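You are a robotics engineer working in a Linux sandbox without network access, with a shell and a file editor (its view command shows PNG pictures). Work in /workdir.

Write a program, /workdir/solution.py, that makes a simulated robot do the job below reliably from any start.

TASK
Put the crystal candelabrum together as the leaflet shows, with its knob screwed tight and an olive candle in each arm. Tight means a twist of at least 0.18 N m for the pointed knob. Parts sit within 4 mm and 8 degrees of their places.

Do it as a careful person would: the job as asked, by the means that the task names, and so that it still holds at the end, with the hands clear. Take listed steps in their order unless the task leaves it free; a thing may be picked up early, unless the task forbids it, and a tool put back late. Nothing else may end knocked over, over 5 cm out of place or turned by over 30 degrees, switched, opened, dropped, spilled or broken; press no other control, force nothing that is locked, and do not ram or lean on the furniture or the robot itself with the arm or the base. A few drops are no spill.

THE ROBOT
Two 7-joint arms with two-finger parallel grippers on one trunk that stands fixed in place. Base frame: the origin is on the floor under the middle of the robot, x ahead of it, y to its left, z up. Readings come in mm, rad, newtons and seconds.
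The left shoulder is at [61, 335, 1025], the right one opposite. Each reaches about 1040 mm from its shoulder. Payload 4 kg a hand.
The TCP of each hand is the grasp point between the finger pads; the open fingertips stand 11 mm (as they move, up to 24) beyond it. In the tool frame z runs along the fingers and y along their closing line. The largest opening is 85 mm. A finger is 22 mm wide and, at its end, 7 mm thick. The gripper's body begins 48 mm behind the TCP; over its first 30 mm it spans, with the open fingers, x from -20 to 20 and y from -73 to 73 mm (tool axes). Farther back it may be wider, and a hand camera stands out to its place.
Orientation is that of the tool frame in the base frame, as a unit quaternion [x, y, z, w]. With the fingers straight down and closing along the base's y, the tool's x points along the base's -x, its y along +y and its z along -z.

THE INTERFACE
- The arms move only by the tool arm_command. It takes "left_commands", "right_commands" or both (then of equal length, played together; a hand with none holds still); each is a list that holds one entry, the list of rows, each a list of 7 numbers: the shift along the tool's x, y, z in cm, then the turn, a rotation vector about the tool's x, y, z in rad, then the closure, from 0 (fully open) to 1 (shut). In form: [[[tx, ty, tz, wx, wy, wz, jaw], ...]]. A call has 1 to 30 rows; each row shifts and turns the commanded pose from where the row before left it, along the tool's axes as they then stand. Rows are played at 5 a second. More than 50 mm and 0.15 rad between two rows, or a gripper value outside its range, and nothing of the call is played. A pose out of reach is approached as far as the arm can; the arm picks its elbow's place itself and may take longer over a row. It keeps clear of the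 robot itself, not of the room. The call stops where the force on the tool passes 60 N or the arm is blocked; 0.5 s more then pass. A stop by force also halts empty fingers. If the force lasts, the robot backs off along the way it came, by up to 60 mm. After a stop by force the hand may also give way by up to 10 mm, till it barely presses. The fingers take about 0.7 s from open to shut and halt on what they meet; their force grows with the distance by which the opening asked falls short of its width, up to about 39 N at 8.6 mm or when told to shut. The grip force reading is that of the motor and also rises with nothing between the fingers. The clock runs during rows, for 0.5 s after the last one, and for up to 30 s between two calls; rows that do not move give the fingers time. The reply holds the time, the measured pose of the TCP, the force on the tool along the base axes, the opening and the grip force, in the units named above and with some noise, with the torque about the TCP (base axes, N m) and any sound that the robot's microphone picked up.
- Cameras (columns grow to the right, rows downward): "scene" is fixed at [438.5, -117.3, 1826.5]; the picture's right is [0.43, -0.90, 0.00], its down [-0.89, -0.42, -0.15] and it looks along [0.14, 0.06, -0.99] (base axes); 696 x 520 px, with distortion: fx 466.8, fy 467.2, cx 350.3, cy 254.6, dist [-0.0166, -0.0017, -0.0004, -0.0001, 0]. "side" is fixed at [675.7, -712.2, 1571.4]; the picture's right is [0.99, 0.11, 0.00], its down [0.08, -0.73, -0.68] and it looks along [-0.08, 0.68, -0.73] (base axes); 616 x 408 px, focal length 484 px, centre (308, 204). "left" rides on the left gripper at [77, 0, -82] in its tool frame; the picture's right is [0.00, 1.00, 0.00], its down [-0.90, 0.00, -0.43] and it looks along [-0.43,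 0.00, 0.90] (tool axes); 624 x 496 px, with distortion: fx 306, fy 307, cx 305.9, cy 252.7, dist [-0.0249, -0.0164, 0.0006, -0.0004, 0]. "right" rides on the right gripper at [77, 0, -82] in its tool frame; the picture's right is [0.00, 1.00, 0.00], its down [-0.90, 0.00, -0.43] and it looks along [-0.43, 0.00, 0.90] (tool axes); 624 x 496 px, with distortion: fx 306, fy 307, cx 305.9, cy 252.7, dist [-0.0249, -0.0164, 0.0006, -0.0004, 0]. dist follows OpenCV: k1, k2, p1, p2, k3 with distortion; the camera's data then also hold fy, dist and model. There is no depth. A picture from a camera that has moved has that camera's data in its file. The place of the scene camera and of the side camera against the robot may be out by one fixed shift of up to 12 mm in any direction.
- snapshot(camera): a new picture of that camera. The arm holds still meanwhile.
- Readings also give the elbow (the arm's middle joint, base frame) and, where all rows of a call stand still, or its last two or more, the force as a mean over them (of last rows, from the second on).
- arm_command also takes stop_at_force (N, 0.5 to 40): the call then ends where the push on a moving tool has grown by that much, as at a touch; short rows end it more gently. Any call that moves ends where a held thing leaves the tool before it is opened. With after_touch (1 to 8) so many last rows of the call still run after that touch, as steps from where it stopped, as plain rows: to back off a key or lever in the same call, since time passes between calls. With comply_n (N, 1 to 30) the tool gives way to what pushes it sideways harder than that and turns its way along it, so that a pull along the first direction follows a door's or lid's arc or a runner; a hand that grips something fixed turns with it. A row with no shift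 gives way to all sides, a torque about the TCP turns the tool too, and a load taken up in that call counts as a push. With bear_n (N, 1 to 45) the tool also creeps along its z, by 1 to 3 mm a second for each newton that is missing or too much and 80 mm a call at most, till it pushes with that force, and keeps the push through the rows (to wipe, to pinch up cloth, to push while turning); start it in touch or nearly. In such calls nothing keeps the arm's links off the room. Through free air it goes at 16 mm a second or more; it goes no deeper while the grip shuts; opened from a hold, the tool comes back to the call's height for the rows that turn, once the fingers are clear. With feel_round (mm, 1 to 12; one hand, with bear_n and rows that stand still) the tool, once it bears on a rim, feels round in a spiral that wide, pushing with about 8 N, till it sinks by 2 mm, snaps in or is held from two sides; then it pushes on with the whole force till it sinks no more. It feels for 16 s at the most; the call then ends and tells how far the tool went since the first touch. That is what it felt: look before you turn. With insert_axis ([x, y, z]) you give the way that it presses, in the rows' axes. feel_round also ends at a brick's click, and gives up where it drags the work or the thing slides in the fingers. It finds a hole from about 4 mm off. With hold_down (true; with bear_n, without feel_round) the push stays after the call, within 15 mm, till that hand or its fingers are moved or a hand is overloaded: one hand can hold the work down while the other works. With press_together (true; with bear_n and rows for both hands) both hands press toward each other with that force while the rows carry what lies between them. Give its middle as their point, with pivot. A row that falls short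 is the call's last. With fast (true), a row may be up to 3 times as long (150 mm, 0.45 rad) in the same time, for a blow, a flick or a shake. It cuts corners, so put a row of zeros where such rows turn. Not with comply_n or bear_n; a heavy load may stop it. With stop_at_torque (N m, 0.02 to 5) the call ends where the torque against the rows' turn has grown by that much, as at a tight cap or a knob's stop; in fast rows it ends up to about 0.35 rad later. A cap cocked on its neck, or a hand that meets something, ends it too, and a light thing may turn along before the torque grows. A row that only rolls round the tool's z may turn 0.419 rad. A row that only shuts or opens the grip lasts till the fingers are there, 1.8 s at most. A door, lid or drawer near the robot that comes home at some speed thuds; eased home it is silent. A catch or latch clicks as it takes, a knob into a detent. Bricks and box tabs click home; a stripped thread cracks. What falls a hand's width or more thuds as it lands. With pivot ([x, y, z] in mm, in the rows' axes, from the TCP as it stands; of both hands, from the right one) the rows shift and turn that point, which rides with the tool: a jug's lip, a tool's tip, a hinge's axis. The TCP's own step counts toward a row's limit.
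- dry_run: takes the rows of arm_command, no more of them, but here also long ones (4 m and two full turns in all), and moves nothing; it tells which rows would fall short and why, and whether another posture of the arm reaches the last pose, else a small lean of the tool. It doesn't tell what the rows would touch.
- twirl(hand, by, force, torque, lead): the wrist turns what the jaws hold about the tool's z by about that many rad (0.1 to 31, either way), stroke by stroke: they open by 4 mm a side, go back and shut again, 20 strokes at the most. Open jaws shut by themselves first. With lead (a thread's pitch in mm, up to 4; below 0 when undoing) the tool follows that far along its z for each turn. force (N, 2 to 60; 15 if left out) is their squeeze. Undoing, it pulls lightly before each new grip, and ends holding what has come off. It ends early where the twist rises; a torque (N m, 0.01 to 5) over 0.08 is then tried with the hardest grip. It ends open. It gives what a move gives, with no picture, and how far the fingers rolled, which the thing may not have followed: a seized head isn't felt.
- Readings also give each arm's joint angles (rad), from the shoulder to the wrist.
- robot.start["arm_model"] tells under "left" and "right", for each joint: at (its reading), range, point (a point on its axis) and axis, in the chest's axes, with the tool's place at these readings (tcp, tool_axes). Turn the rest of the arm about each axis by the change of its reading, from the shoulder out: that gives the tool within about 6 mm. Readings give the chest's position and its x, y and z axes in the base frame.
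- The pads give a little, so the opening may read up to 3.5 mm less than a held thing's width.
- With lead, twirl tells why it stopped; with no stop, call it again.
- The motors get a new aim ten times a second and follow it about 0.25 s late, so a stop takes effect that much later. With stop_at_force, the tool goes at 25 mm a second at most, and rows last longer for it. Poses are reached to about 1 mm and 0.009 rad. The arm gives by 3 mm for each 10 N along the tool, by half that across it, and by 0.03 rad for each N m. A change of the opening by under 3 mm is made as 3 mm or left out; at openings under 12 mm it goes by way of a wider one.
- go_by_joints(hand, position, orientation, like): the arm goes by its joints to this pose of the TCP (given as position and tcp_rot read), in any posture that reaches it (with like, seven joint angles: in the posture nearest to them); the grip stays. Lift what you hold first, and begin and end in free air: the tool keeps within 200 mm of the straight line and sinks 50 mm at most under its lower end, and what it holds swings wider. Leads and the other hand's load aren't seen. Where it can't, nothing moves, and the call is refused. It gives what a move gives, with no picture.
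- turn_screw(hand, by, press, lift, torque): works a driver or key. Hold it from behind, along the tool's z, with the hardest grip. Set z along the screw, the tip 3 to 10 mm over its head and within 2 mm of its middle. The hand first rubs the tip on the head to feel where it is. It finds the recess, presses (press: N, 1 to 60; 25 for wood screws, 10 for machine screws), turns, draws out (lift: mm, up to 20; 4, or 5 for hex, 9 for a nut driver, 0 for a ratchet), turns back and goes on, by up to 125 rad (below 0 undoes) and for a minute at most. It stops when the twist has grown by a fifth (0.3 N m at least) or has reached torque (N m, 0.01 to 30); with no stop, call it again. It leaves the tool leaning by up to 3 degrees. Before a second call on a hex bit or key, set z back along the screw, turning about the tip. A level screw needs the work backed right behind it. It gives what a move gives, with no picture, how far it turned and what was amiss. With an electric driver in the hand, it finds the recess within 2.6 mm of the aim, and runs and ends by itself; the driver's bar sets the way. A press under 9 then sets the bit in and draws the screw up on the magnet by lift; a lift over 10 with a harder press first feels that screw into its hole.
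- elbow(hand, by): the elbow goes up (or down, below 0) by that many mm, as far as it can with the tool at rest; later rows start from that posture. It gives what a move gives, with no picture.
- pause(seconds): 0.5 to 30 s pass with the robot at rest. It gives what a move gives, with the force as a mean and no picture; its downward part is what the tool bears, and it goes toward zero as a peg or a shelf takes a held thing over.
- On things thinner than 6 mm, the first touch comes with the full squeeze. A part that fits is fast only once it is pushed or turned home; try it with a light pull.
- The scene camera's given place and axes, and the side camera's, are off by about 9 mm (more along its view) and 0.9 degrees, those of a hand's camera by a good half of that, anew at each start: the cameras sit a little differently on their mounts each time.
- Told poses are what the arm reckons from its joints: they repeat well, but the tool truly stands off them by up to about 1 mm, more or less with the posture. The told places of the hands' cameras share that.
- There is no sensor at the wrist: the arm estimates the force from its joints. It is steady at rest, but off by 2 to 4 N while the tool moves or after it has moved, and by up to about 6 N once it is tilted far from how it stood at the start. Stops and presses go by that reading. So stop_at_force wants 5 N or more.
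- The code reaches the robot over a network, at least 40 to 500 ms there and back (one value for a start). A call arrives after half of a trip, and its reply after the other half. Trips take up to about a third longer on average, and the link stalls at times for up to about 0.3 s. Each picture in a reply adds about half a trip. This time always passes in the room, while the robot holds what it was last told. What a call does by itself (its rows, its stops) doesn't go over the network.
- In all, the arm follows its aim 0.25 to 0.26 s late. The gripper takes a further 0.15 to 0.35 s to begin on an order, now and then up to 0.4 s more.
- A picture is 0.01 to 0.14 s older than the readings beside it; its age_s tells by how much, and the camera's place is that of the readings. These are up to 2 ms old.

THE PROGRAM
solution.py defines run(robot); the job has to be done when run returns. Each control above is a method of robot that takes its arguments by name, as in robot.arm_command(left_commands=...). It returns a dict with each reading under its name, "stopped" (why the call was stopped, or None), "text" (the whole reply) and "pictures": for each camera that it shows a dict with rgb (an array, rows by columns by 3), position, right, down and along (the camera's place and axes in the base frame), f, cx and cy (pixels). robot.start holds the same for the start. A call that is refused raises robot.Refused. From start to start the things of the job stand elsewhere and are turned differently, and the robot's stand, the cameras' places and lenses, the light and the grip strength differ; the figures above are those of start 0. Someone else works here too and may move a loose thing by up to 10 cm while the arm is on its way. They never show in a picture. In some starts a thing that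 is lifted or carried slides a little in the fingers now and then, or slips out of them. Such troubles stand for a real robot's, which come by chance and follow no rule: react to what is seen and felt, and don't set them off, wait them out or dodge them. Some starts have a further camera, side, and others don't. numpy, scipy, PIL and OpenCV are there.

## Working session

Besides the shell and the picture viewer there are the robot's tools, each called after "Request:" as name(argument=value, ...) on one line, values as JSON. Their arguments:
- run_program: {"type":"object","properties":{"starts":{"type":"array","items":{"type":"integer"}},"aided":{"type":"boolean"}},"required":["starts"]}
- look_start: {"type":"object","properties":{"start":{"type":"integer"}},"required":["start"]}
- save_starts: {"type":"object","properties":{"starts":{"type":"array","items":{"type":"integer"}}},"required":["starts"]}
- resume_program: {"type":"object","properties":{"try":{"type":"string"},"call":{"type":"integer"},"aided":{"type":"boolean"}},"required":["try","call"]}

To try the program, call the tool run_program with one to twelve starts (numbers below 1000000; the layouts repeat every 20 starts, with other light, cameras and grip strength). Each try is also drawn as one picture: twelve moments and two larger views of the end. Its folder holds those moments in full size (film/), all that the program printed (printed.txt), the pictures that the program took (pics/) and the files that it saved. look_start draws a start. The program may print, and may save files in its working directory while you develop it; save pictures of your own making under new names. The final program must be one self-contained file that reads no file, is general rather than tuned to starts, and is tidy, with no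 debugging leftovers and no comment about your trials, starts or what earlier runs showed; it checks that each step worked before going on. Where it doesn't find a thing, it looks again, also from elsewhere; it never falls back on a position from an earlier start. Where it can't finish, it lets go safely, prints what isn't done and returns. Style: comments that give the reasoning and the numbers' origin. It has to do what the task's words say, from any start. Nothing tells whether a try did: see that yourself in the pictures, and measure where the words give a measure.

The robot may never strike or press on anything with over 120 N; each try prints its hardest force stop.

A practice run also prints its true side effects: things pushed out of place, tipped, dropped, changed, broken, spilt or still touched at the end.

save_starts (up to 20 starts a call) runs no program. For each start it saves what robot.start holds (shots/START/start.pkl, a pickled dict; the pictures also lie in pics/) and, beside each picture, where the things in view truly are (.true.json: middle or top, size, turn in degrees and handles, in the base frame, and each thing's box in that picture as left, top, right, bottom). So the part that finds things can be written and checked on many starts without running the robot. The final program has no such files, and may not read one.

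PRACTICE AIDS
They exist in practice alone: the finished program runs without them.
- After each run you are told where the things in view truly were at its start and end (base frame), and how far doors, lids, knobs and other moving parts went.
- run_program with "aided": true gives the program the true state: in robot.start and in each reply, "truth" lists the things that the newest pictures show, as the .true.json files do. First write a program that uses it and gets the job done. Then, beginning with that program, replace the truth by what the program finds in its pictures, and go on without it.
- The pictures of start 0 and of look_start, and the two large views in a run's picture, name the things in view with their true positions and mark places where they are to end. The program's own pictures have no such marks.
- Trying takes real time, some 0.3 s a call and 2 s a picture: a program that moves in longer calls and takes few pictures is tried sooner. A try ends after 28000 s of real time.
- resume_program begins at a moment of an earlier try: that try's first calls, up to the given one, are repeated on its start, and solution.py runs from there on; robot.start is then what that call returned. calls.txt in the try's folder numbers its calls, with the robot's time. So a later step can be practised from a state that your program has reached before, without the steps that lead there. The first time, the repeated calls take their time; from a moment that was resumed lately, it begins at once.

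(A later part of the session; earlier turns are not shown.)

```bash
cd /workdir; sed -n 215,440p src/g_job.py; cat my/hook.py my/build.sh
```

```text
        raise Mishap(f"the {kind.name} does not go into its place")

    def let_go(self):
        self.hand.set_gap(self.grip.opening)
        top = apply(self.part, self.kind.shape.corners)[:, 2].max()
        self.hand.move(shifted(self.hand.at, UP * max(50, top + 35 - self.hand.at[2, 3])), stride=20)

    def lay_down(self, T):
        """Sets the part down on the table, with the tool at about this pose."""
        self.bench.travel(self.hand, shifted(T, (30 + self.slid) * UP), self.load)
        self.hand.push(self.hand.between(self.hand.at, shifted(T, -4 * UP), 2), 6)
        self.thing.at = self.part
        self.bench.loose.append(self.thing)
        self.let_go()


class LeaningCarry(Carry):
    """For a part with under half a millimetre of room, which is finer than the arm moves. It goes in as by hand:
    leaning, so that the low edge of its foot dips into the mouth, slides up to the wall, and is straightened there."""

    LEAN = 8.0  # degrees; it would wedge at about 15

    def leaning(self, seat, toward, ahead, height, lean):
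        """The tool's pose with the foot so far from the middle of the mouth and so high over it."""
        T = shifted(self.tool_over(seat, self.kind.travel + height), ahead * toward)
        return about(apply(T, self.held[:3, 3]), step([0, 0, 0, *lean * np.cross(UP, toward)])) @ T

    def lean_in(self, seat, toward, sweep):
        """The foot sweeps from so many mm before the middle of the mouth to as many beyond it."""
        mouth, lean = self.kind.travel, self.LEAN
        if not self.approach(self.leaning(seat, toward, -sweep, 3, lean)):
            return
        self.lower(seat, 5, end=mouth - 10)
        touch = self.height_over(seat) - mouth
        self.hand.push([self.leaning(seat, toward, sweep * s, touch - 2 - 0.5 * s, lean)
                        for s in (-1, -0.6, -0.2, 0.2, 0.6, 1, 1)], 8)
        self.hand.push([self.leaning(seat, toward, sweep * s, touch - 6 + 3.5 * s, lean * s)
                        for s in (0.85, 0.7, 0.55, 0.4, 0.2, 0, 0)], 8)
        if self.height_over(seat) < mouth + touch - 3.5:
            self.settle(seat)


class CandleCarry(LeaningCarry):
    def enter(self, slot, attempt):
        if attempt % 4 == 0:  # the cup gives way a little, so a straight push mostly does
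            super().enter(slot, attempt)
        else:
            self.lean_in(self.aim(slot.seat, attempt - 1), self.away, 1.2)


class ArmCarry(LeaningCarry):
    def enter(self, slot, attempt):
        """An outer corner of the tenon leads, which keeps the arm's head off the small bead."""
        seat = self.aim(slot.seat, attempt)
        corners = [seat[:3, :3] @ (0.6, side, 0) for side in (-0.8, 0.8)]
        self.lean_in(seat, min(corners, key=lambda c: self.hand.extension(self.leaning(seat, c, 0, 0, self.LEAN))), 2.2)

    def is_in(self, seat):
        """Held so far from its tenon, an arm can swing aside instead of stopping the hand; a picture tells."""
        if not super().is_in(seat):
            return False
        shifts = lattice(*[(-1.5, 0, 1.5)] * 3).reshape(-1, 3)
        behind = [t.solid for t in self.bench.placed]
        return edge_scores([self.hand.look()], ARM.shape, self.part, behind, shifts).max() > 0.65 * self.clearest


# ---------------------------------------------------------------- the job

class Job:
    def __init__(self, robot):
        self.robot, self.bench = robot, Bench(robot)
        self.carry = None

    def choose(self, things, seat, fitting=True):
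        for plan in itertools.islice(plans(self.bench, things, seat, fitting), 40):
            carry = {ARM: ArmCarry, CANDLE: CandleCarry}.get(plan.thing.kind, Carry)(self.bench, plan)
            if carry.is_possible(seat):
                return carry
        return None

    def open_places(self, thing, seat):
        """Poses of rest on the open mat, nearest first, in which the part is easy to take for its seat."""
        bench, kind, relief = self.bench, thing.kind, self.bench.relief(thing)
        rest = kind.rest(np.argmax([T[2, :3] @ thing.at[2, :3] for T in (kind.laid, *kind.fallen)]))
        spots = lattice(*[np.arange(a + 50, b - 49, 35) for a, b in zip(bench.mat.min(0), bench.mat.max(0))])
        for spot in sorted(spots.reshape(-1, 2), key=lambda p: np.linalg.norm(p - thing.middle[:2])):
            for yaw in range(0, 360, 45):
                at = pose((*spot, bench.level), yaw) @ rest
                outline = apply(at, kind.shape.points) * (1, 1, 0) + (bench.level + 1) * UP
                if at[0, 2] < 0.1 and relief.lift(outline, 22) < 0:  # the hand will lean toward the part's top
                    plan = next(plans(bench, [Thing(kind, at)], seat), None)
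                    if plan and relief.crowding(plan.pick, plan.grip) + plan.hand.strain(plan.pick) < 1:
                        yield at

    def rearrange(self, things, seat):
        """Moves a part that can't be taken as it lies to a place where it can."""
        for thing in things:
            if not thing.on_stand and any(plans(self.bench, [thing], thing.at, fitting=False)):
                for at in itertools.islice(self.open_places(thing, seat), 25):
                    self.carry = self.choose([thing], at, fitting=False)
                    if self.carry:
                        self.carry.take()
                        self.carry.lay_down(at @ inverse(self.carry.held))
                        return

    def bring(self, slot):
        """Takes the handiest part of the slot's kind and seats it there."""
        things = [t for t in self.bench.loose if t.kind is slot.kind]
        if not things:
            raise Mishap(f"no loose {slot.kind.name} is to be seen")
        self.carry = self.choose(things, slot.seat)
        if not self.carry:
            self.rearrange(things, slot.seat)
            self.carry = self.choose(things, slot.seat)
        if not self.carry:
            raise Mishap(f"no {slot.kind.name} can be taken as it lies")
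        self.carry.take()
        self.carry.insert(slot)

    def rescue(self):
        """After a mishap: a part that is still held goes back, and the hand opens and rises."""
        carry, hand = self.carry, self.bench.busy
        self.carry = None
        if carry and hand.holds(carry.grip):
            try:
                return carry.lay_down(carry.taken_at)
            except Mishap as mishap:
                print("while putting it back:", mishap)
        if hand.asked_gap == 0:
            hand.set_gap(min(hand.gap + 25, FULL_GAP))
        hand.play(hand.between(hand.at, shifted(hand.at, 60 * UP), 15))

    def shows(self, views, thing):
        """Whether the pictures show this part within 3 mm of where it belongs."""
        kind, behind = thing.kind, self.bench.solids(thing)
        turn = kind.period / 2 if kind in (KNOB, RING) else 0
        at, score = locate(views, kind.shape, thing.at, 3, turn, [1, 1, 0, 0, 0, 1], behind)
        return score > 0.45 * kind.sharpness and np.linalg.norm(at[:3, 3] - thing.at[:3, 3]) < 3.5

    def tighten(self, knob):
        """Screws the knob down till it turns no further under a twist well over the 0.18 N m asked for."""
        bench, hand, grip = self.bench, self.bench.busy, KNOB.grip
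        if not hand.holds(grip) or hand.at[2, 2] > -0.999:  # twirling needs the fingers straight over it
            hand.set_gap(grip.opening)
            grasps = [knob.at @ grasp_of(knob.at, grip, yaw, 0, bench.level) for yaw in range(0, 360, 30)]
            grasp = min(grasps, key=lambda T: abs(hand.angles(T)[0] - hand.mid_yaw(T)))
            bench.travel(hand, shifted(grasp, 50 * UP))
            hand.push(hand.between(hand.at, grasp, 4), 10)
        for call in range(10):
            # The thread takes three calls. If there is still no end after five, the pads may be slipping at 0.3 N m.
            reply = self.robot.twirl(hand=hand.side, by=31, force=20, torque=0.3 if call < 5 else 0.22, lead=1.0)
            if "torque asked" in (hand.read(reply) or "") and abs(reply["fingers rolled"]) < 0.3:
                knob.at = pose((*knob.at[:2, 3], bench.level + 146), tool_angles(hand.at)[0] + grip.flat)
                return
        raise Mishap("the knob does not get tight")

    def fill(self, slot):
        """Puts a part into the slot, and returns it."""
        bench, kind, seated = self.bench, slot.kind, None
        for attempt in range(6):
            try:
                if attempt:
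                    bench.survey()
                    # A part that is nowhere else may have dropped into its place.
                    thing = seated or Thing(kind, slot.seat)
                    if bench.missing(kind) and (seated or self.shows(closest(bench.views, thing.middle, 4), thing)):
                        bench.placed.append(thing)
                        if kind is KNOB:
                            self.tighten(thing)
                        return thing
                seated = None
                self.bring(slot)
                carry, self.carry = self.carry, None
                sag = pose(pitch=2 * (kind is ARM))  # by the play of its tenon
                thing = seated = Thing(kind, slot.seat @ carry.plan.turn @ sag)
                if kind is KNOB:
                    self.tighten(thing)
                carry.let_go()
                if not self.shows([carry.hand.look()], thing):
                    raise Mishap(f"the {kind.name} does not show in its place")
                bench.placed.append(thing)
                return thing
            except (Mishap, self.robot.Refused) as mishap:
                print(f"{kind.name}: {mishap}")
                self.rescue()
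        raise Mishap(f"gave up on the {kind.name}")

    def fill_all(self, slots):
        """Fills like slots. The one farthest out comes first, while there is most choice of parts and most room."""
        parts = np.mean([t.middle for t in self.bench.loose if t.kind is slots[0].kind] or [np.zeros(3)], axis=0)
        slots = sorted(slots, key=lambda s: 2 * s.seat[0, 3] + np.linalg.norm(s.seat[:3, 3] - parts), reverse=True)
        return [self.fill(slot) for slot in slots]

    def build(self):
        self.bench.explore()
        base = Guide(BASE, self.bench.base, play=0)
        # The heights follow from the dome's top and the parts' lengths; the knob first sits 6 mm higher, on its thread.
        stack = {kind: self.fill(Slot(kind, base, pose((0, 0, height))))
                 for kind, height in ((LARGE_BEAD, 36), (HUB, 88), (SMALL_BEAD, 110), (KNOB, 152))}
        hub = Guide(HUB.shape, stack[HUB].at, play=1.5, twist=4)
        arms = self.fill_all([Slot(ARM, hub, pose(yaw=yaw) @ pose((SLOT_RADIUS, 0, 22 - ARM.travel)))
                              for yaw in (0, 90, 180, 270)])
        cups = [Guide(CUP, arm.at @ pose((CUP_RADIUS, 0, 0)), play=4.5) for arm in arms]
        self.fill_all([Slot(RING, cup, pose((0, 0, FLANGE))) for cup in cups])
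        self.fill_all([Slot(CANDLE, cup, pose((0, 0, CUP_FLOOR))) for cup in cups])


def run(robot):
    job = Job(robot)
    try:
        job.build()
        print("done: the candelabrum is together")
    except (Mishap, robot.Refused) as mishap:
        left = {kind.name: kind.count - sum(t.kind is kind for t in job.bench.placed) for kind in KINDS}
        print(f"stopped: {mishap}; not in place:", ", ".join(f"{n} {name}" for name, n in left.items() if n))
    try:
        job.bench.use(None)
    except (Mishap, robot.Refused) as mishap:
        print("while parking the hands:", mishap)


# ---- practice logging
import sys, pickle, time as _time, traceback
np.set_printoptions(suppress=True, precision=1, linewidth=200)
LOG = open('log.txt', 'w'); REC = []; CALLS = []; ST = {'t': 0, 'n': 0, 'pic': 0, 'rep': None}
def log(*a): print('%4d %5.0f' % (ST['n'], ST['t']), *a, file=LOG, flush=True)
class Spy:
    def __init__(s, r): s.r = r; s.start = r.start; s.Refused = r.Refused; ST['t'] = r.start.get('time', 0)
    def __getattr__(s, name):
        def f(**kw):
            rep = getattr(s.r, name)(**kw); ST['n'] += 1; ST['t'] = rep.get('time', ST['t'])
            if name not in ('snapshot', 'dry_run'): ST['rep'] = rep
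            CALLS.append((ST['n'], name, kw, {k: v for k, v in rep.items() if k != 'pictures'}))
            if name == 'dry_run':
                if 'short' in rep['text']: log('   dry', rep['text'][:140])
            elif name != 'snapshot':
                extra = [l for l in rep['text'].split('\n') if not l.startswith(('left', 'right', 'time', 'chest', 'stopped', 'truth'))]
                if (rep['stopped'] and 'stop_at_force' not in kw) or extra: log('   !', name, rep['stopped'], str(extra)[:300])
            return rep
        return f
def _wrap(cls, name, after):
    old = getattr(cls, name)
    def new(self, *a, **k):
        t = _time.process_time(); out = old(self, *a, **k); after(self, out, _time.process_time() - t, *a, **k); return out
    setattr(cls, name, new)
def ang(T): return Rotation.from_matrix(T[:3, :3]).as_euler('ZYX', degrees=True)
def F(h): return np.array(ST['rep'][h.side + '_force'])
def j7(h): return round(np.degrees(ST['rep'][h.side + '_joint angles'][6]))
def _look(h, v, t):
    ST['pic'] += 1; ST['view'] = v
    REC.append(dict(n=ST['n'], side=h.side, tool=v.tool.copy(), gap=v.gap, mount=h.mount, told=h.told_mount, items=[], tag=''))
    v.rec = REC[-1]
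def note(tag, *items):
    REC[-1]['tag'] += tag + ' '; REC[-1]['items'] += [(n, T.copy()) for n, T in items]
def gname(g): return 'base' if g.shape is BASE else 'cup' if g.shape is CUP else 'hub'
_wrap(Hand, 'look', _look)
def _stock(b, out, t, fallen):
    log('stock %.1fs' % t, 'base', b.base[:3, 3], round(heading(b.base[:, 0]), 2), 'off', b.hands[0].offset, 'mat', b.mat.min(0), b.mat.max(0), 'missing', {k.name: b.missing(k) for k in KINDS if b.missing(k)})
    log('     ', '; '.join('%s %s %s s%.2f' % (x.kind.name, x.middle.round(), 'LYING' if x.at[2, 2] < .8 else '', x.score) for x in b.loose))
    for v in b.views: v.rec.update(tool=v.tool.copy(), mount=v.hand.mount, tag='survey', items=[(x.kind.name, x.at.copy()) for x in b.loose + b.placed] + [('base', b.base)])
_wrap(Bench, 'take_stock', _stock)
def _choose(j, c, t, things, seat, fitting=True):
    if c: log('PLAN %.1fs' % t, c.kind.name, '' if fitting else 'MOVE', c.grip.point, c.hand.side, 'from', c.thing.middle.round(), c.hand.angles(c.thing.at @ c.plan.grasp), 'to', seat[:3, 3].round(), c.hand.angles(c.tool_over(seat, 0)))
    else: log('NO PLAN %.1fs' % t, things[0].kind.name)
_wrap(Job, 'choose', _choose)
_ll = locate_loose
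def locate_loose(views, kind, T, behind=(), within=6):
    x = _ll(views, kind, T, behind, within)
    if len(behind) and sys._getframe(1).f_code.co_name == 'take': note('pre', (kind.name, x.at)); log('  pre d', x.at[:3, 3] - T[:3, 3], ang(x.at), 's%.2f' % x.score, 'j7', j7(views[0].hand))
    return x
_wrap(Carry, 'take', lambda c, o, t: log('  took gap', c.hand.gap, 'grip', ST['rep'][c.hand.side + '_gripper_force'], 'held', (c.held @ c.plan.grasp)[:3, 3]))
_sp, _sg = Carry.sight_part, Carry.sight_guide
def sight_part(c, v):
    p0 = c.part; out = _sp(c, v); v.rec['prior'] = p0
    log('  part d', c.part[:3, 3] - p0[:3, 3], ang(c.part @ inverse(p0)), 's%.2f' % edge_scores([v], c.kind.shape, c.part)[0], 'j7', j7(c.hand)); return out
def sight_guide(c, v, guide):
    g0 = guide.at; ST['guide'] = guide; _sg(c, v, guide); note('sight', (c.kind.name, c.part), (gname(guide), guide.at))
    log('  guide d', guide.at[:3, 3] - g0[:3, 3], guide.at[:3, 3], 'yaw %.1f' % heading(guide.at[:, 0]), 's%.2f' % ST['loc'][1])
Carry.sight_part, Carry.sight_guide = sight_part, sight_guide
_wrap(Carry, 'approach', lambda c, o, t, T: log('  aim', o, (c.part - T @ c.held)[:3, 3], ang(c.hand.at @ inverse(T))))
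_wrap(Carry, 'lower', lambda c, o, t, seat, *a, **k: log('  lower', o, apply(inverse(seat), c.part[:3, 3]), 'F', F(c.hand)))
_wrap(Carry, 'lay_down', lambda c, o, t, T: log('  laid', c.thing.middle))
def _isin(c, o, t, seat):
    if hasattr(ST['view'], 'rec') and ST['view'].rec['n'] == ST['n']:
        note('isin', ('arm', c.part)); sh = lattice(*[(-1.5, 0, 1.5)] * 3).reshape(-1, 3)
        log('  is_in', o, 'ratio %.2f' % (edge_scores([ST['view']], ARM.shape, c.part, [t.solid for t in c.bench.placed], sh).max() / c.clearest))
_wrap(ArmCarry, 'is_in', _isin)
_li, _push = LeaningCarry.lean_in, Hand.push
def lean_in(c, seat, toward, sweep):
    def push(h, poses, force):
        o = _push(h, poses, force)
        if force == 8: log('    lean', o, apply(inverse(seat), c.part[:3, 3]), 'F', F(h) @ seat[:3, :3], 'gap', h.gap)
        return o
    Hand.push = push; log('   toward', toward @ seat[:3, :3])
    try: _li(c, seat, toward, sweep)
    finally: Hand.push = _push
LeaningCarry.lean_in = lean_in
_wrap(Hand, 'feel', lambda h, o, t, *a: log('  feel', h.at[:3, 3], F(h)))
_loc = locate
def locate(*a, **k):
    ST['loc'] = _loc(*a, **k); return ST['loc']
def _shows(j, o, t, views, thing):
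    note('placed', (thing.kind.name, ST['loc'][0])); log('  shows', o, ST['loc'][0][:3, 3] - thing.at[:3, 3], 's%.2f' % (ST['loc'][1] / thing.kind.sharpness))
_wrap(Job, 'shows', _shows)
_wrap(Job, 'tighten', lambda j, o, t, k: log('  tight', j.bench.busy.at[:3, 3]))
_rescue = Job.rescue
def rescue(j):
    log('MISHAP', traceback.format_exc().strip().split('\n')[-1]); ST['mis'] = ST.get('mis', 0) + 1
    if ST['mis'] > ST.get('cap', 8): raise RuntimeError('too many mishaps')
    return _rescue(j)
Job.rescue = rescue
_fill = Job.fill
def fill(j, slot):
    with open('state_%03d.pkl' % ST['n'], 'wb') as f:
        b = j.bench; pickle.dump(dict(kind=slot.kind.name, base=b.base, mat=b.mat, hands=[(h.told_mount, h.mount, h.offset) for h in b.hands], busy=b.hands.index(b.busy),
            loose=[(x.kind.name, x.at) for x in b.loose], placed=[(x.kind.name, x.at) for x in b.placed], stands=[T for _, T in b.stands]), f)
    return _fill(j, slot)
Job.fill = fill
_run = run
def run(robot):
    try: _run(Spy(robot))
    finally:
        pickle.dump(REC, open('rec.pkl', 'wb')); pickle.dump(CALLS, open('replies.pkl', 'wb')); log('end')
#!/bin/bash
cd /workdir; if [ "$1" = final ]; then cat src/[a-z]_*.py > solution.py; else cat src/[a-z]_*.py my/hook.py "${@:2}" > solution.py; fi; python3 -c "import solution" && wc -l solution.py
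```

```bash
cd /workdir; my/build.sh dev; rm -rf my/src_017; cp -r src my/src_017
```

```text
1642 solution.py
```

Request:
run_program(starts=[42,43,44,45,46,47])

```text
start 42: the program ran to its end; ended at 840 s after 353 calls; force stops 0; side effects: none; picture: runs/017_start42/film.png
truly, at the start (base frame, mm): large crystal bead middle [670.0, 125.0, 771.0], turned -90.0 degrees; small crystal bead middle [660.0, -135.0, 763.0], turned -90.0 degrees; slotted hub middle [575.0, 125.0, 756.0], turned -90.0 degrees; candle arm middle [751.0, 266.0, 781.0], turned -90.0 degrees; candle arm middle [689.0, 266.0, 781.0], turned -90.0 degrees; candle arm middle [627.0, 266.0, 781.0], turned -90.0 degrees; candle arm middle [565.0, 266.0, 781.0], turned -90.0 degrees; crystal drip ring middle [710.0, -220.0, 750.0], turned -90.0 degrees; crystal drip ring middle [710.0, -315.0, 750.0], turned -90.0 degrees; crystal drip ring middle [792.0, -220.0, 750.0], turned -90.0 degrees; crystal drip ring middle [792.0, -315.0, 750.0], turned -90.0 degrees; olive candle middle [560.0, -230.0, 807.0], turned -90.0 degrees; olive candle middle [560.0, -310.0, 807.0], turned -90.0 degrees; olive candle middle [625.0, -230.0, 807.0], turned -90.0 degrees; olive candle middle [625.0, -310.0, 807.0], turned -90.0 degrees; pointed knob middle [575.0, -135.0, 763.0], turned -90.0 degrees
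truly, at the end (base frame, mm): large crystal bead middle [605.0, -9.0, 807.0], turned -90.0 degrees; small crystal bead middle [606.0, -9.0, 873.0], turned -90.0 degrees; slotted hub middle [606.0, -9.0, 844.0], turned -90.0 degrees; candle arm middle [545.0, -9.0, 869.0], turned -180.0 degrees; candle arm middle [605.0, 51.0, 869.0], turned 90.0 degrees; candle arm middle [606.0, -70.0, 869.0], turned -90.0 degrees; candle arm middle [666.0, -9.0, 869.0], turned 0.0 degrees; crystal drip ring middle [605.0, 80.0, 884.0], turned -87.0 degrees; crystal drip ring middle [607.0, -97.0, 884.0], turned -86.0 degrees; crystal drip ring middle [517.0, -9.0, 884.0], turned -28.0 degrees; crystal drip ring middle [695.0, -9.0, 884.0], turned -90.0 degrees; olive candle middle [607.0, -100.0, 945.0], turned -90.0 degrees; olive candle middle [696.0, -9.0, 945.0], turned -105.0 degrees; olive candle middle [514.0, -8.0, 945.0], turned -89.0 degrees; olive candle middle [605.0, 82.0, 945.0], turned -89.0 degrees; pointed knob middle [605.0, -10.0, 909.0], turned -123.0 degrees
done: the candelabrum is together

start 43: the program ran to its end; ended at 764 s after 353 calls; force stops 0; side effects: none; picture: runs/017_start43/film.png
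truly, at the start (base frame, mm): large crystal bead middle [670.0, 125.0, 771.0], turned -90.0 degrees; small crystal bead middle [660.0, -135.0, 763.0], turned -90.0 degrees; slotted hub middle [575.0, 125.0, 756.0], turned -90.0 degrees; candle arm middle [751.0, 266.0, 781.0], turned -90.0 degrees; candle arm middle [689.0, 266.0, 781.0], turned -90.0 degrees; candle arm middle [627.0, 266.0, 781.0], turned -90.0 degrees; candle arm middle [565.0, 266.0, 781.0], turned -90.0 degrees; crystal drip ring middle [710.0, -220.0, 750.0], turned -90.0 degrees; crystal drip ring middle [710.0, -315.0, 750.0], turned -90.0 degrees; crystal drip ring middle [792.0, -220.0, 750.0], turned -90.0 degrees; crystal drip ring middle [792.0, -315.0, 750.0], turned -90.0 degrees; olive candle middle [560.0, -230.0, 807.0], turned -90.0 degrees; olive candle middle [560.0, -310.0, 807.0], turned -90.0 degrees; olive candle middle [625.0, -230.0, 807.0], turned -90.0 degrees; olive candle middle [625.0, -310.0, 807.0], turned -90.0 degrees; pointed knob middle [575.0, -135.0, 763.0], turned -90.0 degrees
truly, at the end (base frame, mm): large crystal bead middle [604.0, -10.0, 807.0], turned -90.0 degrees; small crystal bead middle [605.0, -10.0, 873.0], turned -91.0 degrees; slotted hub middle [605.0, -10.0, 844.0], turned -90.0 degrees; candle arm middle [544.0, -10.0, 869.0], turned 180.0 degrees; candle arm middle [605.0, -71.0, 869.0], turned -90.0 degrees; candle arm middle [605.0, 50.0, 869.0], turned 90.0 degrees; candle arm middle [665.0, -11.0, 869.0], turned 0.0 degrees; crystal drip ring middle [605.0, -99.0, 884.0], turned -121.0 degrees; crystal drip ring middle [516.0, -9.0, 884.0], turned -92.0 degrees; crystal drip ring middle [605.0, 78.0, 884.0], turned -90.0 degrees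; crystal drip ring middle [693.0, -11.0, 884.0], turned -93.0 degrees; olive candle middle [605.0, 81.0, 945.0], turned -90.0 degrees; olive candle middle [696.0, -11.0, 945.0], turned -105.0 degrees; olive candle middle [605.0, -102.0, 945.0], turned -90.0 degrees; olive candle middle [513.0, -9.0, 945.0], turned -90.0 degrees; pointed knob middle [605.0, -10.0, 909.0], turned -131.0 degrees
done: the candelabrum is together

start 44: the program ran to its end; ended at 835 s after 373 calls; force stops 0; side effects: none; picture: runs/017_start44/film.png
truly, at the start (base frame, mm): large crystal bead middle [670.0, 125.0, 771.0], turned -90.0 degrees; small crystal bead middle [660.0, -135.0, 763.0], turned -90.0 degrees; slotted hub middle [575.0, 125.0, 756.0], turned -90.0 degrees; candle arm middle [751.0, 266.0, 781.0], turned -90.0 degrees; candle arm middle [689.0, 266.0, 781.0], turned -90.0 degrees; candle arm middle [627.0, 266.0, 781.0], turned -90.0 degrees; candle arm middle [565.0, 266.0, 781.0], turned -90.0 degrees; crystal drip ring middle [710.0, -220.0, 750.0], turned -90.0 degrees; crystal drip ring middle [710.0, -315.0, 750.0], turned -90.0 degrees; crystal drip ring middle [792.0, -220.0, 750.0], turned -90.0 degrees; crystal drip ring middle [792.0, -315.0, 750.0], turned -90.0 degrees; olive candle middle [560.0, -230.0, 807.0], turned -90.0 degrees; olive candle middle [560.0, -310.0, 807.0], turned -90.0 degrees; olive candle middle [625.0, -230.0, 807.0], turned -90.0 degrees; olive candle middle [625.0, -310.0, 807.0], turned -90.0 degrees; pointed knob middle [575.0, -135.0, 763.0], turned -90.0 degrees
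truly, at the end (base frame, mm): large crystal bead middle [606.0, -10.0, 807.0], turned -90.0 degrees; small crystal bead middle [605.0, -10.0, 873.0], turned -90.0 degrees; slotted hub middle [606.0, -11.0, 844.0], turned -90.0 degrees; candle arm middle [545.0, -11.0, 869.0], turned 180.0 degrees; candle arm middle [606.0, -72.0, 869.0], turned -90.0 degrees; candle arm middle [606.0, 50.0, 869.0], turned 90.0 degrees; candle arm middle [666.0, -11.0, 869.0], turned 0.0 degrees; crystal drip ring middle [606.0, 78.0, 884.0], turned -85.0 degrees; crystal drip ring middle [606.0, -101.0, 884.0], turned -120.0 degrees; crystal drip ring middle [518.0, -10.0, 884.0], turned -91.0 degrees; crystal drip ring middle [694.0, -12.0, 884.0], turned -90.0 degrees; olive candle middle [697.0, -11.0, 945.0], turned -76.0 degrees; olive candle middle [606.0, 81.0, 945.0], turned -90.0 degrees; olive candle middle [606.0, -102.0, 945.0], turned -91.0 degrees; olive candle middle [514.0, -10.0, 945.0], turned -90.0 degrees; pointed knob middle [605.0, -10.0, 909.0], turned -114.0 degrees
done: the candelabrum is together

start 45: the program ran to its end; ended at 310 s after 224 calls; force stops 0; side effects: none; picture: runs/017_start45/film.png
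truly, at the start (base frame, mm): large crystal bead middle [670.0, 125.0, 771.0], turned -90.0 degrees; small crystal bead middle [660.0, -135.0, 763.0], turned -90.0 degrees; slotted hub middle [575.0, 125.0, 756.0], turned -90.0 degrees; candle arm middle [751.0, 266.0, 781.0], turned -90.0 degrees; candle arm middle [689.0, 266.0, 781.0], turned -90.0 degrees; candle arm middle [627.0, 266.0, 781.0], turned -90.0 degrees; candle arm middle [565.0, 266.0, 781.0], turned -90.0 degrees; crystal drip ring middle [710.0, -220.0, 750.0], turned -90.0 degrees; crystal drip ring middle [710.0, -315.0, 750.0], turned -90.0 degrees; crystal drip ring middle [792.0, -220.0, 750.0], turned -90.0 degrees; crystal drip ring middle [792.0, -315.0, 750.0], turned -90.0 degrees; olive candle middle [560.0, -230.0, 807.0], turned -90.0 degrees; olive candle middle [560.0, -310.0, 807.0], turned -90.0 degrees; olive candle middle [625.0, -230.0, 807.0], turned -90.0 degrees; olive candle middle [625.0, -310.0, 807.0], turned -90.0 degrees; pointed knob middle [575.0, -135.0, 763.0], turned -90.0 degrees
truly, at the end (base frame, mm): large crystal bead middle [605.0, -10.0, 807.0], turned -90.0 degrees; small crystal bead middle [605.0, -9.0, 873.0], turned -90.0 degrees; slotted hub middle [605.0, -10.0, 844.0], turned -90.0 degrees; candle arm middle [751.0, 266.0, 781.0], turned -90.0 degrees; candle arm middle [689.0, 266.0, 781.0], turned -90.0 degrees; candle arm middle [627.0, 266.0, 781.0], turned -90.0 degrees; candle arm middle [565.0, 266.0, 781.0], turned -90.0 degrees; crystal drip ring middle [710.0, -220.0, 750.0], turned -90.0 degrees; crystal drip ring middle [710.0, -315.0, 750.0], turned -90.0 degrees; crystal drip ring middle [792.0, -220.0, 750.0], turned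 -90.0 degrees; crystal drip ring middle [792.0, -315.0, 750.0], turned -90.0 degrees; olive candle middle [560.0, -230.0, 807.0], turned -90.0 degrees; olive candle middle [560.0, -310.0, 807.0], turned -90.0 degrees; olive candle middle [625.0, -230.0, 807.0], turned -90.0 degrees; olive candle middle [625.0, -310.0, 807.0], turned -90.0 degrees; pointed knob middle [622.0, -199.0, 763.0], turned -114.0 degrees
knob: the knob is not where it was
knob: no knob can be taken as it lies
knob: no knob can be taken as it lies
knob: no knob can be taken as it lies
knob: no knob can be taken as it lies
knob: no knob can be taken as it lies
stopped: gave up on the knob; not in place: 1 knob, 4 arm, 4 ring, 4 candle

start 46: the program ran to its end; ended at 793 s after 358 calls; force stops 0; side effects: none; picture: runs/017_start46/film.png
truly, at the start (base frame, mm): large crystal bead middle [670.0, 125.0, 771.0], turned -90.0 degrees; small crystal bead middle [660.0, -135.0, 763.0], turned -90.0 degrees; slotted hub middle [575.0, 125.0, 756.0], turned -90.0 degrees; candle arm middle [751.0, 266.0, 781.0], turned -90.0 degrees; candle arm middle [689.0, 266.0, 781.0], turned -90.0 degrees; candle arm middle [627.0, 266.0, 781.0], turned -90.0 degrees; candle arm middle [565.0, 266.0, 781.0], turned -90.0 degrees; crystal drip ring middle [710.0, -220.0, 750.0], turned -90.0 degrees; crystal drip ring middle [710.0, -315.0, 750.0], turned -90.0 degrees; crystal drip ring middle [792.0, -220.0, 750.0], turned -90.0 degrees; crystal drip ring middle [792.0, -315.0, 750.0], turned -90.0 degrees; olive candle middle [560.0, -230.0, 807.0], turned -90.0 degrees; olive candle middle [560.0, -310.0, 807.0], turned -90.0 degrees; olive candle middle [625.0, -230.0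, 807.0], turned -90.0 degrees; olive candle middle [625.0, -310.0, 807.0], turned -90.0 degrees; pointed knob middle [575.0, -135.0, 763.0], turned -90.0 degrees
truly, at the end (base frame, mm): large crystal bead middle [606.0, -11.0, 807.0], turned -90.0 degrees; small crystal bead middle [606.0, -10.0, 873.0], turned -91.0 degrees; slotted hub middle [606.0, -9.0, 844.0], turned -91.0 degrees; candle arm middle [742.0, 268.0, 765.0], turned -105.0 degrees; candle arm middle [606.0, 51.0, 869.0], turned 89.0 degrees; candle arm middle [605.0, -70.0, 869.0], turned -91.0 degrees; candle arm middle [666.0, -10.0, 869.0], turned -1.0 degrees; crystal drip ring middle [710.0, -220.0, 750.0], turned -90.0 degrees; crystal drip ring middle [710.0, -315.0, 750.0], turned -90.0 degrees; crystal drip ring middle [792.0, -220.0, 750.0], turned -90.0 degrees; crystal drip ring middle [792.0, -315.0, 750.0], turned -90.0 degrees; olive candle middle [560.0, -230.0, 807.0], turned -90.0 degrees; olive candle middle [560.0, -310.0, 807.0], turned -90.0 degrees; olive candle middle [625.0, -230.0, 807.0], turned -90.0 degrees; olive candle middle [625.0, -310.0, 807.0], turned -90.0 degrees; pointed knob middle [605.0, -10.0, 909.0], turned -140.0 degrees
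arm: the arm has twisted in the fingers
arm: no loose arm is to be seen
arm: the arm is not where it was
arm: no loose arm is to be seen
arm: no loose arm is to be seen
arm: no loose arm is to be seen
stopped: gave up on the arm; not in place: 1 arm, 4 ring, 4 candle

start 47: the program ran to its end; ended at 1020 s after 490 calls; force stops 0; side effects: none; picture: runs/017_start47/film.png
truly, at the start (base frame, mm): large crystal bead middle [670.0, 125.0, 771.0], turned -90.0 degrees; small crystal bead middle [660.0, -135.0, 763.0], turned -90.0 degrees; slotted hub middle [575.0, 125.0, 756.0], turned -90.0 degrees; candle arm middle [751.0, 266.0, 781.0], turned -90.0 degrees; candle arm middle [689.0, 266.0, 781.0], turned -90.0 degrees; candle arm middle [627.0, 266.0, 781.0], turned -90.0 degrees; candle arm middle [565.0, 266.0, 781.0], turned -90.0 degrees; crystal drip ring middle [710.0, -220.0, 750.0], turned -90.0 degrees; crystal drip ring middle [710.0, -315.0, 750.0], turned -90.0 degrees; crystal drip ring middle [792.0, -220.0, 750.0], turned -90.0 degrees; crystal drip ring middle [792.0, -315.0, 750.0], turned -90.0 degrees; olive candle middle [560.0, -230.0, 807.0], turned -90.0 degrees; olive candle middle [560.0, -310.0, 807.0], turned -90.0 degrees; olive candle middle [625.0, -230.0, 807.0], turned -90.0 degrees; olive candle middle [625.0, -310.0, 807.0], turned -90.0 degrees; pointed knob middle [575.0, -135.0, 763.0], turned -90.0 degrees
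truly, at the end (base frame, mm): large crystal bead middle [604.0, -9.0, 807.0], turned -90.0 degrees; small crystal bead middle [605.0, -9.0, 873.0], turned -89.0 degrees; slotted hub middle [604.0, -10.0, 844.0], turned -91.0 degrees; candle arm middle [605.0, 51.0, 869.0], turned 89.0 degrees; candle arm middle [604.0, -70.0, 869.0], turned -90.0 degrees; candle arm middle [544.0, -9.0, 869.0], turned 179.0 degrees; candle arm middle [665.0, -10.0, 869.0], turned -1.0 degrees; crystal drip ring middle [605.0, 80.0, 884.0], turned -104.0 degrees; crystal drip ring middle [604.0, -98.0, 884.0], turned -99.0 degrees; crystal drip ring middle [694.0, -10.0, 884.0], turned -90.0 degrees; crystal drip ring middle [516.0, -9.0, 884.0], turned -121.0 degrees; olive candle middle [695.0, -11.0, 945.0], turned -75.0 degrees; olive candle middle [605.0, 82.0, 945.0], turned -55.0 degrees; olive candle middle [604.0, -101.0, 945.0], turned -65.0 degrees; olive candle middle [513.0, -9.0, 945.0], turned -90.0 degrees; pointed knob middle [604.0, -10.0, 909.0], turned -137.0 degrees
arm: the arm does not go into its place
done: the candelabrum is together
```

```bash
cd /workdir; sed -n '/PLAN.*knob/,$p' runs/017_start45/log.txt | cut -c1-260 | head -30; echo; sed -n '/tight/,$p' runs/017_start46/log.txt | cut -c1-230 | head -120
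```

```text
  90   155 PLAN 0.5s knob  (0, 0, 12) right from [ 575. -135.  757.] [-130.9    0.     0. ] to [605. -11. 897.] [-135.    0.    0.]
  92   159   pre d [-2.8  0.2  0. ] [-6.  0.  0.] s0.03 j7 28
  92   159   pre d [ 19.4 -23.7   0. ] [-1.  0.  0.] s0.06 j7 28
  92   159 MISHAP <run_path>.Mishap: the knob is not where it was
 118   184 stock 4.0s base [605.6 -10.  744.9] -0.03 off [ 0.  -0.5 -0.1] mat [ 525.6 -365. ] [865.6 345. ] missing {}
 118   184       candle [ 560. -230.  803.]  s1.00; candle [ 625. -311.  803.]  s1.24; candle [ 560. -310.  803.]  s1.07; candle [ 625. -230.  803.]  s1.19; arm [566. 252. 786.]  s1.09; arm [628. 252. 786.]  s1.08; arm [690. 252. 786.]  s1.04; ring [ 710. -316
 118   184 NO PLAN 0.4s knob
 118   184 NO PLAN 0.4s knob
 118   184 MISHAP <run_path>.Mishap: no knob can be taken as it lies
 144   215 stock 2.9s base [605.6 -10.  744.9] -0.03 off [ 0.  -0.5 -0.1] mat [ 525.6 -365. ] [865.6 345. ] missing {}
 144   215       candle [ 561. -230.  803.]  s1.01; candle [ 625. -311.  803.]  s1.12; candle [ 560. -310.  803.]  s1.19; candle [ 626. -230.  803.]  s1.20; arm [566. 252. 786.]  s1.04; arm [628. 252. 786.]  s1.01; arm [690. 252. 786.]  s1.02; ring [ 710. -316
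 144   215 NO PLAN 0.4s knob
 144   215 NO PLAN 0.4s knob
 144   215 MISHAP <run_path>.Mishap: no knob can be taken as it lies
 170   245 stock 2.8s base [605.6 -10.  744.9] -0.03 off [ 0.  -0.5 -0.1] mat [ 525.6 -365. ] [865.6 345. ] missing {}
 170   245       candle [ 561. -230.  803.]  s1.25; candle [ 625. -311.  803.]  s1.44; candle [ 560. -310.  803.]  s1.15; candle [ 625. -230.  803.]  s1.17; arm [566. 252. 786.]  s0.99; arm [628. 252. 786.]  s1.07; arm [690. 252. 786.]  s0.96; ring [ 710. -316
 170   245 NO PLAN 0.4s knob
 170   245 NO PLAN 0.4s knob
 170   245 MISHAP <run_path>.Mishap: no knob can be taken as it lies
 196   274 stock 2.5s base [605.6 -10.  744.9] -0.03 off [ 0.  -0.5 -0.1] mat [ 525.6 -365. ] [865.6 345. ] missing {}
 196   274       candle [ 561. -230.  803.]  s0.98; candle [ 625. -311.  803.]  s1.06; candle [ 560. -310.  803.]  s1.02; candle [ 626. -230.  803.]  s1.15; arm [566. 252. 786.]  s1.09; arm [628. 252. 786.]  s1.03; arm [690. 252. 786.]  s1.01; ring [ 710. -316
 196   274 NO PLAN 0.3s knob
 196   274 NO PLAN 0.3s knob
 196   274 MISHAP <run_path>.Mishap: no knob can be taken as it lies
 222   301 stock 2.8s base [605.6 -10.  744.9] -0.03 off [ 0.  -0.5 -0.1] mat [ 525.6 -365. ] [865.6 345. ] missing {}
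 222   301       candle [ 560. -230.  803.]  s1.00; candle [ 625. -310.  803.]  s1.22; candle [ 560. -310.  803.]  s1.17; candle [ 626. -230.  803.]  s1.22; arm [566. 252. 786.]  s1.10; arm [628. 252. 786.]  s1.08; arm [690. 252. 786.]  s1.04; ring [ 710. -316
 222   301 NO PLAN 0.4s knob
 222   301 NO PLAN 0.4s knob
 222   301 MISHAP <run_path>.Mishap: no knob can be taken as it lies
 224   310 end

 106   458   tight [605.  -11.4 918.8]
 110   461   shows True [-1.3  1.2  0. ] s1.01
 111   461 PLAN 0.2s arm  (65.6, 0, 58) right from [565. 252. 785.] [-180.6   25.    -3. ] to [626.  -9. 835.] [-90.1  25.    0. ]
 113   465   pre d [-0.2 -2.   0. ] [-89.6   2.7   0. ] s1.03 j7 -61
 117   471   took gap 20.8 grip 28.2 held [-0.6  0.  -0.4]
 119   476   part d [-0.4  1.   0.6] [-0.5  0.3  0.3] s0.67 j7 67
 119   476   guide d [ 0.3 -1.9  0. ] [604.7 -11.3 832.2] yaw -0.3 s0.68
 119   476    toward [ 0.6 -0.8  0. ]
 125   484   aim True [ 0.1  0.2 -0.5] [ 0.1 -0.2 -0.1]
 126   486   lower True [-1.1  2.2 21.3] F [ 1.1 -0.3  0.5]
 127   488     lean False [-1.1 -0.3 21.1] F [1.9 0.4 3.2] gap 20.8
 128   490     lean False [-0.1 -1.9 13.8] F [-0.4 -1.3 -0.6] gap 20.8
 129   493   lower True [ 0.6 -1.2  0.4] F [ 0.  -0.5  0.3]
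 130   493   is_in True ratio 0.85
 134   496   shows True [0.2 0.1 0. ] s1.05
 136   500 PLAN 0.1s arm  (65.6, 0, 58) left from [627. 252. 785.] [179.7  15.   -2.8] to [605. -33. 835.] [179.7  15.    0. ]
 138   503   pre d [-0.6 -0.5  0. ] [-89.4   2.7   0. ] s1.05 j7 -6
 142   510   took gap 20.8 grip 28.0 held [ 1.1  0.  -0.6]
 144   514   part d [0.7 0.3 0.3] [-0.6 -0.6  0.1] s0.68 j7 -38
 144   514   guide d [0.5 2.7 0. ] [605.2  -8.6 832.2] yaw -0.7 s0.59
 144   514    toward [ 0.6 -0.8  0. ]
 150   523   aim True [-0.6  0.2  0.1] [-0.4  0.2  0.1]
 151   525   lower True [-0.6  1.3 19.9] F [ 0.8 -1.6  0. ]
 152   527     lean False [ 0.1 -0.8 17.9] F [-0.9  2.1 -1.5] gap 20.8
 153   529     lean False [ 0.9 -1.4 13.9] F [-0.9 -1.2 -0.7] gap 20.8
 154   532   lower True [ 1.3 -0.7 -1.1] F [0.4 0.  1.3]
 155   532   is_in True ratio 0.87
 159   535   shows True [ 0.1 -0.3  0. ] s1.04
 160   535 PLAN 0.1s arm  (65.6, 0, 58) left from [690. 252. 785.] [179.4   5.   -2.7] to [605.  13. 835.] [-0.7  5.   0. ]
 162   539   pre d [-1.7 -0.2  0. ] [-89.3   2.7   0. ] s1.05 j7 -5
 166   546   took gap 20.8 grip 27.5 held [ 0.3  0.  -0.1]
 169   554   part d [-1.  -0.6  0.7] [-1.2 -0.4 -0.5] s0.69 j7 149
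 169   554   guide d [ 0.2 -1.   0. ] [605.4  -9.7 832.2] yaw -0.7 s0.68
 169   554    toward [0.6 0.8 0. ]
 172   559   aim True [0.2 0.3 1.2] [-0.1 -0.2  0.2]
 173   561   lower True [-0.7 -3.  20.8] F [1.1 2.4 0.1]
 174   563     lean False [-1.   1.8 20.1] F [ 1.1 -0.8  2.4] gap 20.8
 175   565     lean False [ 0.9  1.5 12.8] F [-1.3  0.4 -1.2] gap 20.8
 176   568   lower True [0.7 0.4 0.2] F [-0.2 -0.7 -0.4]
 177   568   is_in True ratio 1.04
 181   571   shows True [0.1 0.3 0. ] s1.02
 182   571 PLAN 0.1s arm  (65.6, 0, 58) left from [752. 252. 785.] [179.3  10.   -2.7] to [584.  -9. 835.] [89.3 10.   0. ]
 184   578   pre d [-1.5 -0.2  0. ] [-89.2   2.7   0. ] s1.04 j7 -3
 188   584   took gap 20.8 grip 27.8 held [-0.5  0.  -0.2]
 190   589   part d [ 0.7 -1.3  0.9] [-0.8 -0.6 -0.1] s0.65 j7 58
 190   589   guide d [0.4 1.  0. ] [605.7  -8.6 832.2] yaw -0.7 s0.60
 190   589    toward [ 0.6 -0.8  0. ]
 196   598   aim True [ 0.4 -0.5  0. ] [ 0.1  0.2 -0.2]
 197   599   lower True [-1.2  2.5 19.9] F [-0.9 -0.5  0.7]
 198   601     lean False [ 0.4 -1.3 19.2] F [-0.4  0.7  2.8] gap 20.8
 199   604     lean True [ 0.6 -2.2 18.3] F [-0.3 -1.   2.6] gap 21.2
 201   605   part d [-0.  -9.1  1.1] [-4.8 -0.6 -3.5] s0.58 j7 56
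 201   605   guide d [ 0.3 -0.4  0. ] [606.1  -9.  832.2] yaw -0.6 s0.61
 201   605    toward [ 0.6 -0.8  0. ]
 204   610   aim True [ 0.1  0.  -0. ] [0.  0.2 0.1]
 205   611   lower True [-1.1  1.2 20.5] F [-1.9 -0.1 -1.1]
 206   613     lean False [-0.2 -1.4 19. ] F [ 0.5 -0.1  1.5] gap 20.8
 207   615     lean False [ 0.4 -0.2 18.1] F [ 0.8 -0.4  5.2] gap 20.8
 209   618   part d [  0.  -10.7   1.2] [-6.4 -0.7 -2.7] s0.64 j7 50
 209   618   guide d [-0.3  0.1  0. ] [605.8  -8.9 832.2] yaw -0.7 s0.59
 209   618    toward [ 0.6 -0.8  0. ]
 212   625   aim True [ 0.2 -0.4 -0. ] [ 0.1 -0.1 -0.1]
 213   627   lower False [-1.3  2.4  6.8] F [ 0.3 -2.8 -0.6]
 214   629     lean False [1.  0.  3.7] F [-0.9  3.6 -1.3] gap 19.6
 215   631     lean False [ 0.7 -2.   0.9] F [ 0.3  0.1 -0.5] gap 19.6
 216   633   lower True [-0.3 -1.3 -1.3] F [-0.1 -0.6 -1.5]
 217   633   is_in False ratio 0.35
 219   636   part d [-0.  -3.6  0.3] [-3.9 -0.1 -0.1] s0.27 j7 43
 219   636 MISHAP <run_path>.Mishap: the arm has twisted in the fingers
 224   648   laid [756.6 251.2 783. ]
 249   669 stock 5.5s base [604.3 -10.6 744.2] -0.07 off [-0.5 -0.8 -0. ] mat [ 524.3 -365.6] [864.3 344.4] missing {'arm': 1}
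 249   669       candle [ 559. -231.  803.]  s0.95; candle [ 624. -231.  803.]  s1.12; candle [ 624. -311.  803.]  s1.23; candle [ 559. -311.  803.]  s1.20; ring [ 792. -317.  750.]  s1.11; ring [ 710. -317.  750.]  s1.09; ring [ 
 249   669   shows False [-0.2 -4.5  0. ] s0.05
 249   669 MISHAP <run_path>.Mishap: no loose arm is to be seen
 275   698 stock 5.2s base [604.3 -10.6 744.2] -0.07 off [-0.5 -0.8 -0. ] mat [ 524.3 -365.6] [864.3 344.4] missing {}
 275   698       candle [ 560. -231.  803.]  s0.91; candle [ 625. -231.  803.]  s1.19; candle [ 624. -311.  803.]  s1.11; candle [ 559. -311.  803.]  s1.04; ring [ 792. -317.  750.]  s1.06; ring [ 710. -316.  750.]  s1.21; ring [ 
 276   698 PLAN 0.1s arm  (65.6, 0, 58) left from [734. 256. 759.] [147.9  49.9 -15.6] to [584.  -9. 835.] [ 89.3 -20.    0. ]
 278   706   pre d [-0.5  1.5 -1. ] [-108.2    9.6   73.6] s0.55 j7 -22
 278   706   pre d [-0.5  1.5 -1. ] [-108.2    9.6   73.6] s0.55 j7 -22
 278   706 MISHAP <run_path>.Mishap: the arm is not where it was
 304   730 stock 4.8s base [604.3 -10.6 744.2] -0.07 off [-0.5 -0.8 -0. ] mat [ 524.3 -365.6] [864.3 344.4] missing {'arm': 1}
 304   730       candle [ 559. -231.  803.]  s1.15; candle [ 624. -231.  803.]  s1.14; candle [ 624. -311.  803.]  s1.29; candle [ 559. -311.  803.]  s0.88; ring [ 792. -317.  750.]  s1.24; ring [ 710. -317.  750.]  s1.22; ring [ 
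 304   730   shows False [-1.5 -1.5  0. ] s0.03
 304   730 MISHAP <run_path>.Mishap: no loose arm is to be seen
 330   757 stock 5.0s base [604.3 -10.6 744.2] -0.07 off [-0.5 -0.8 -0. ] mat [ 524.3 -365.6] [864.3 344.4] missing {'arm': 1}
 330   757       candle [ 560. -231.  803.]  s0.97; candle [ 625. -231.  803.]  s1.07; candle [ 625. -312.  803.]  s1.05; candle [ 560. -311.  803.]  s1.12; ring [ 792. -317.  750.]  s1.00; ring [ 710. -317.  750.]  s1.03; ring [ 
 330   757   shows False [-0.6  4.5  0. ] s0.01
 330   757 MISHAP <run_path>.Mishap: no loose arm is to be seen
 356   783 stock 4.6s base [604.3 -10.6 744.2] -0.07 off [-0.5 -0.8 -0. ] mat [ 524.3 -365.6] [864.3 344.4] missing {'arm': 1}
 356   783       candle [ 559. -231.  803.]  s0.86; candle [ 624. -231.  803.]  s1.10; candle [ 625. -311.  803.]  s1.12; candle [ 560. -311.  803.]  s1.07; ring [ 792. -317.  750.]  s1.10; ring [ 709. -317.  750.]  s1.10; ring [ 
 356   783   shows False [-1.1 -4.5  0. ] s0.06
 356   783 MISHAP <run_path>.Mishap: no loose arm is to be seen
 358   793 end
```

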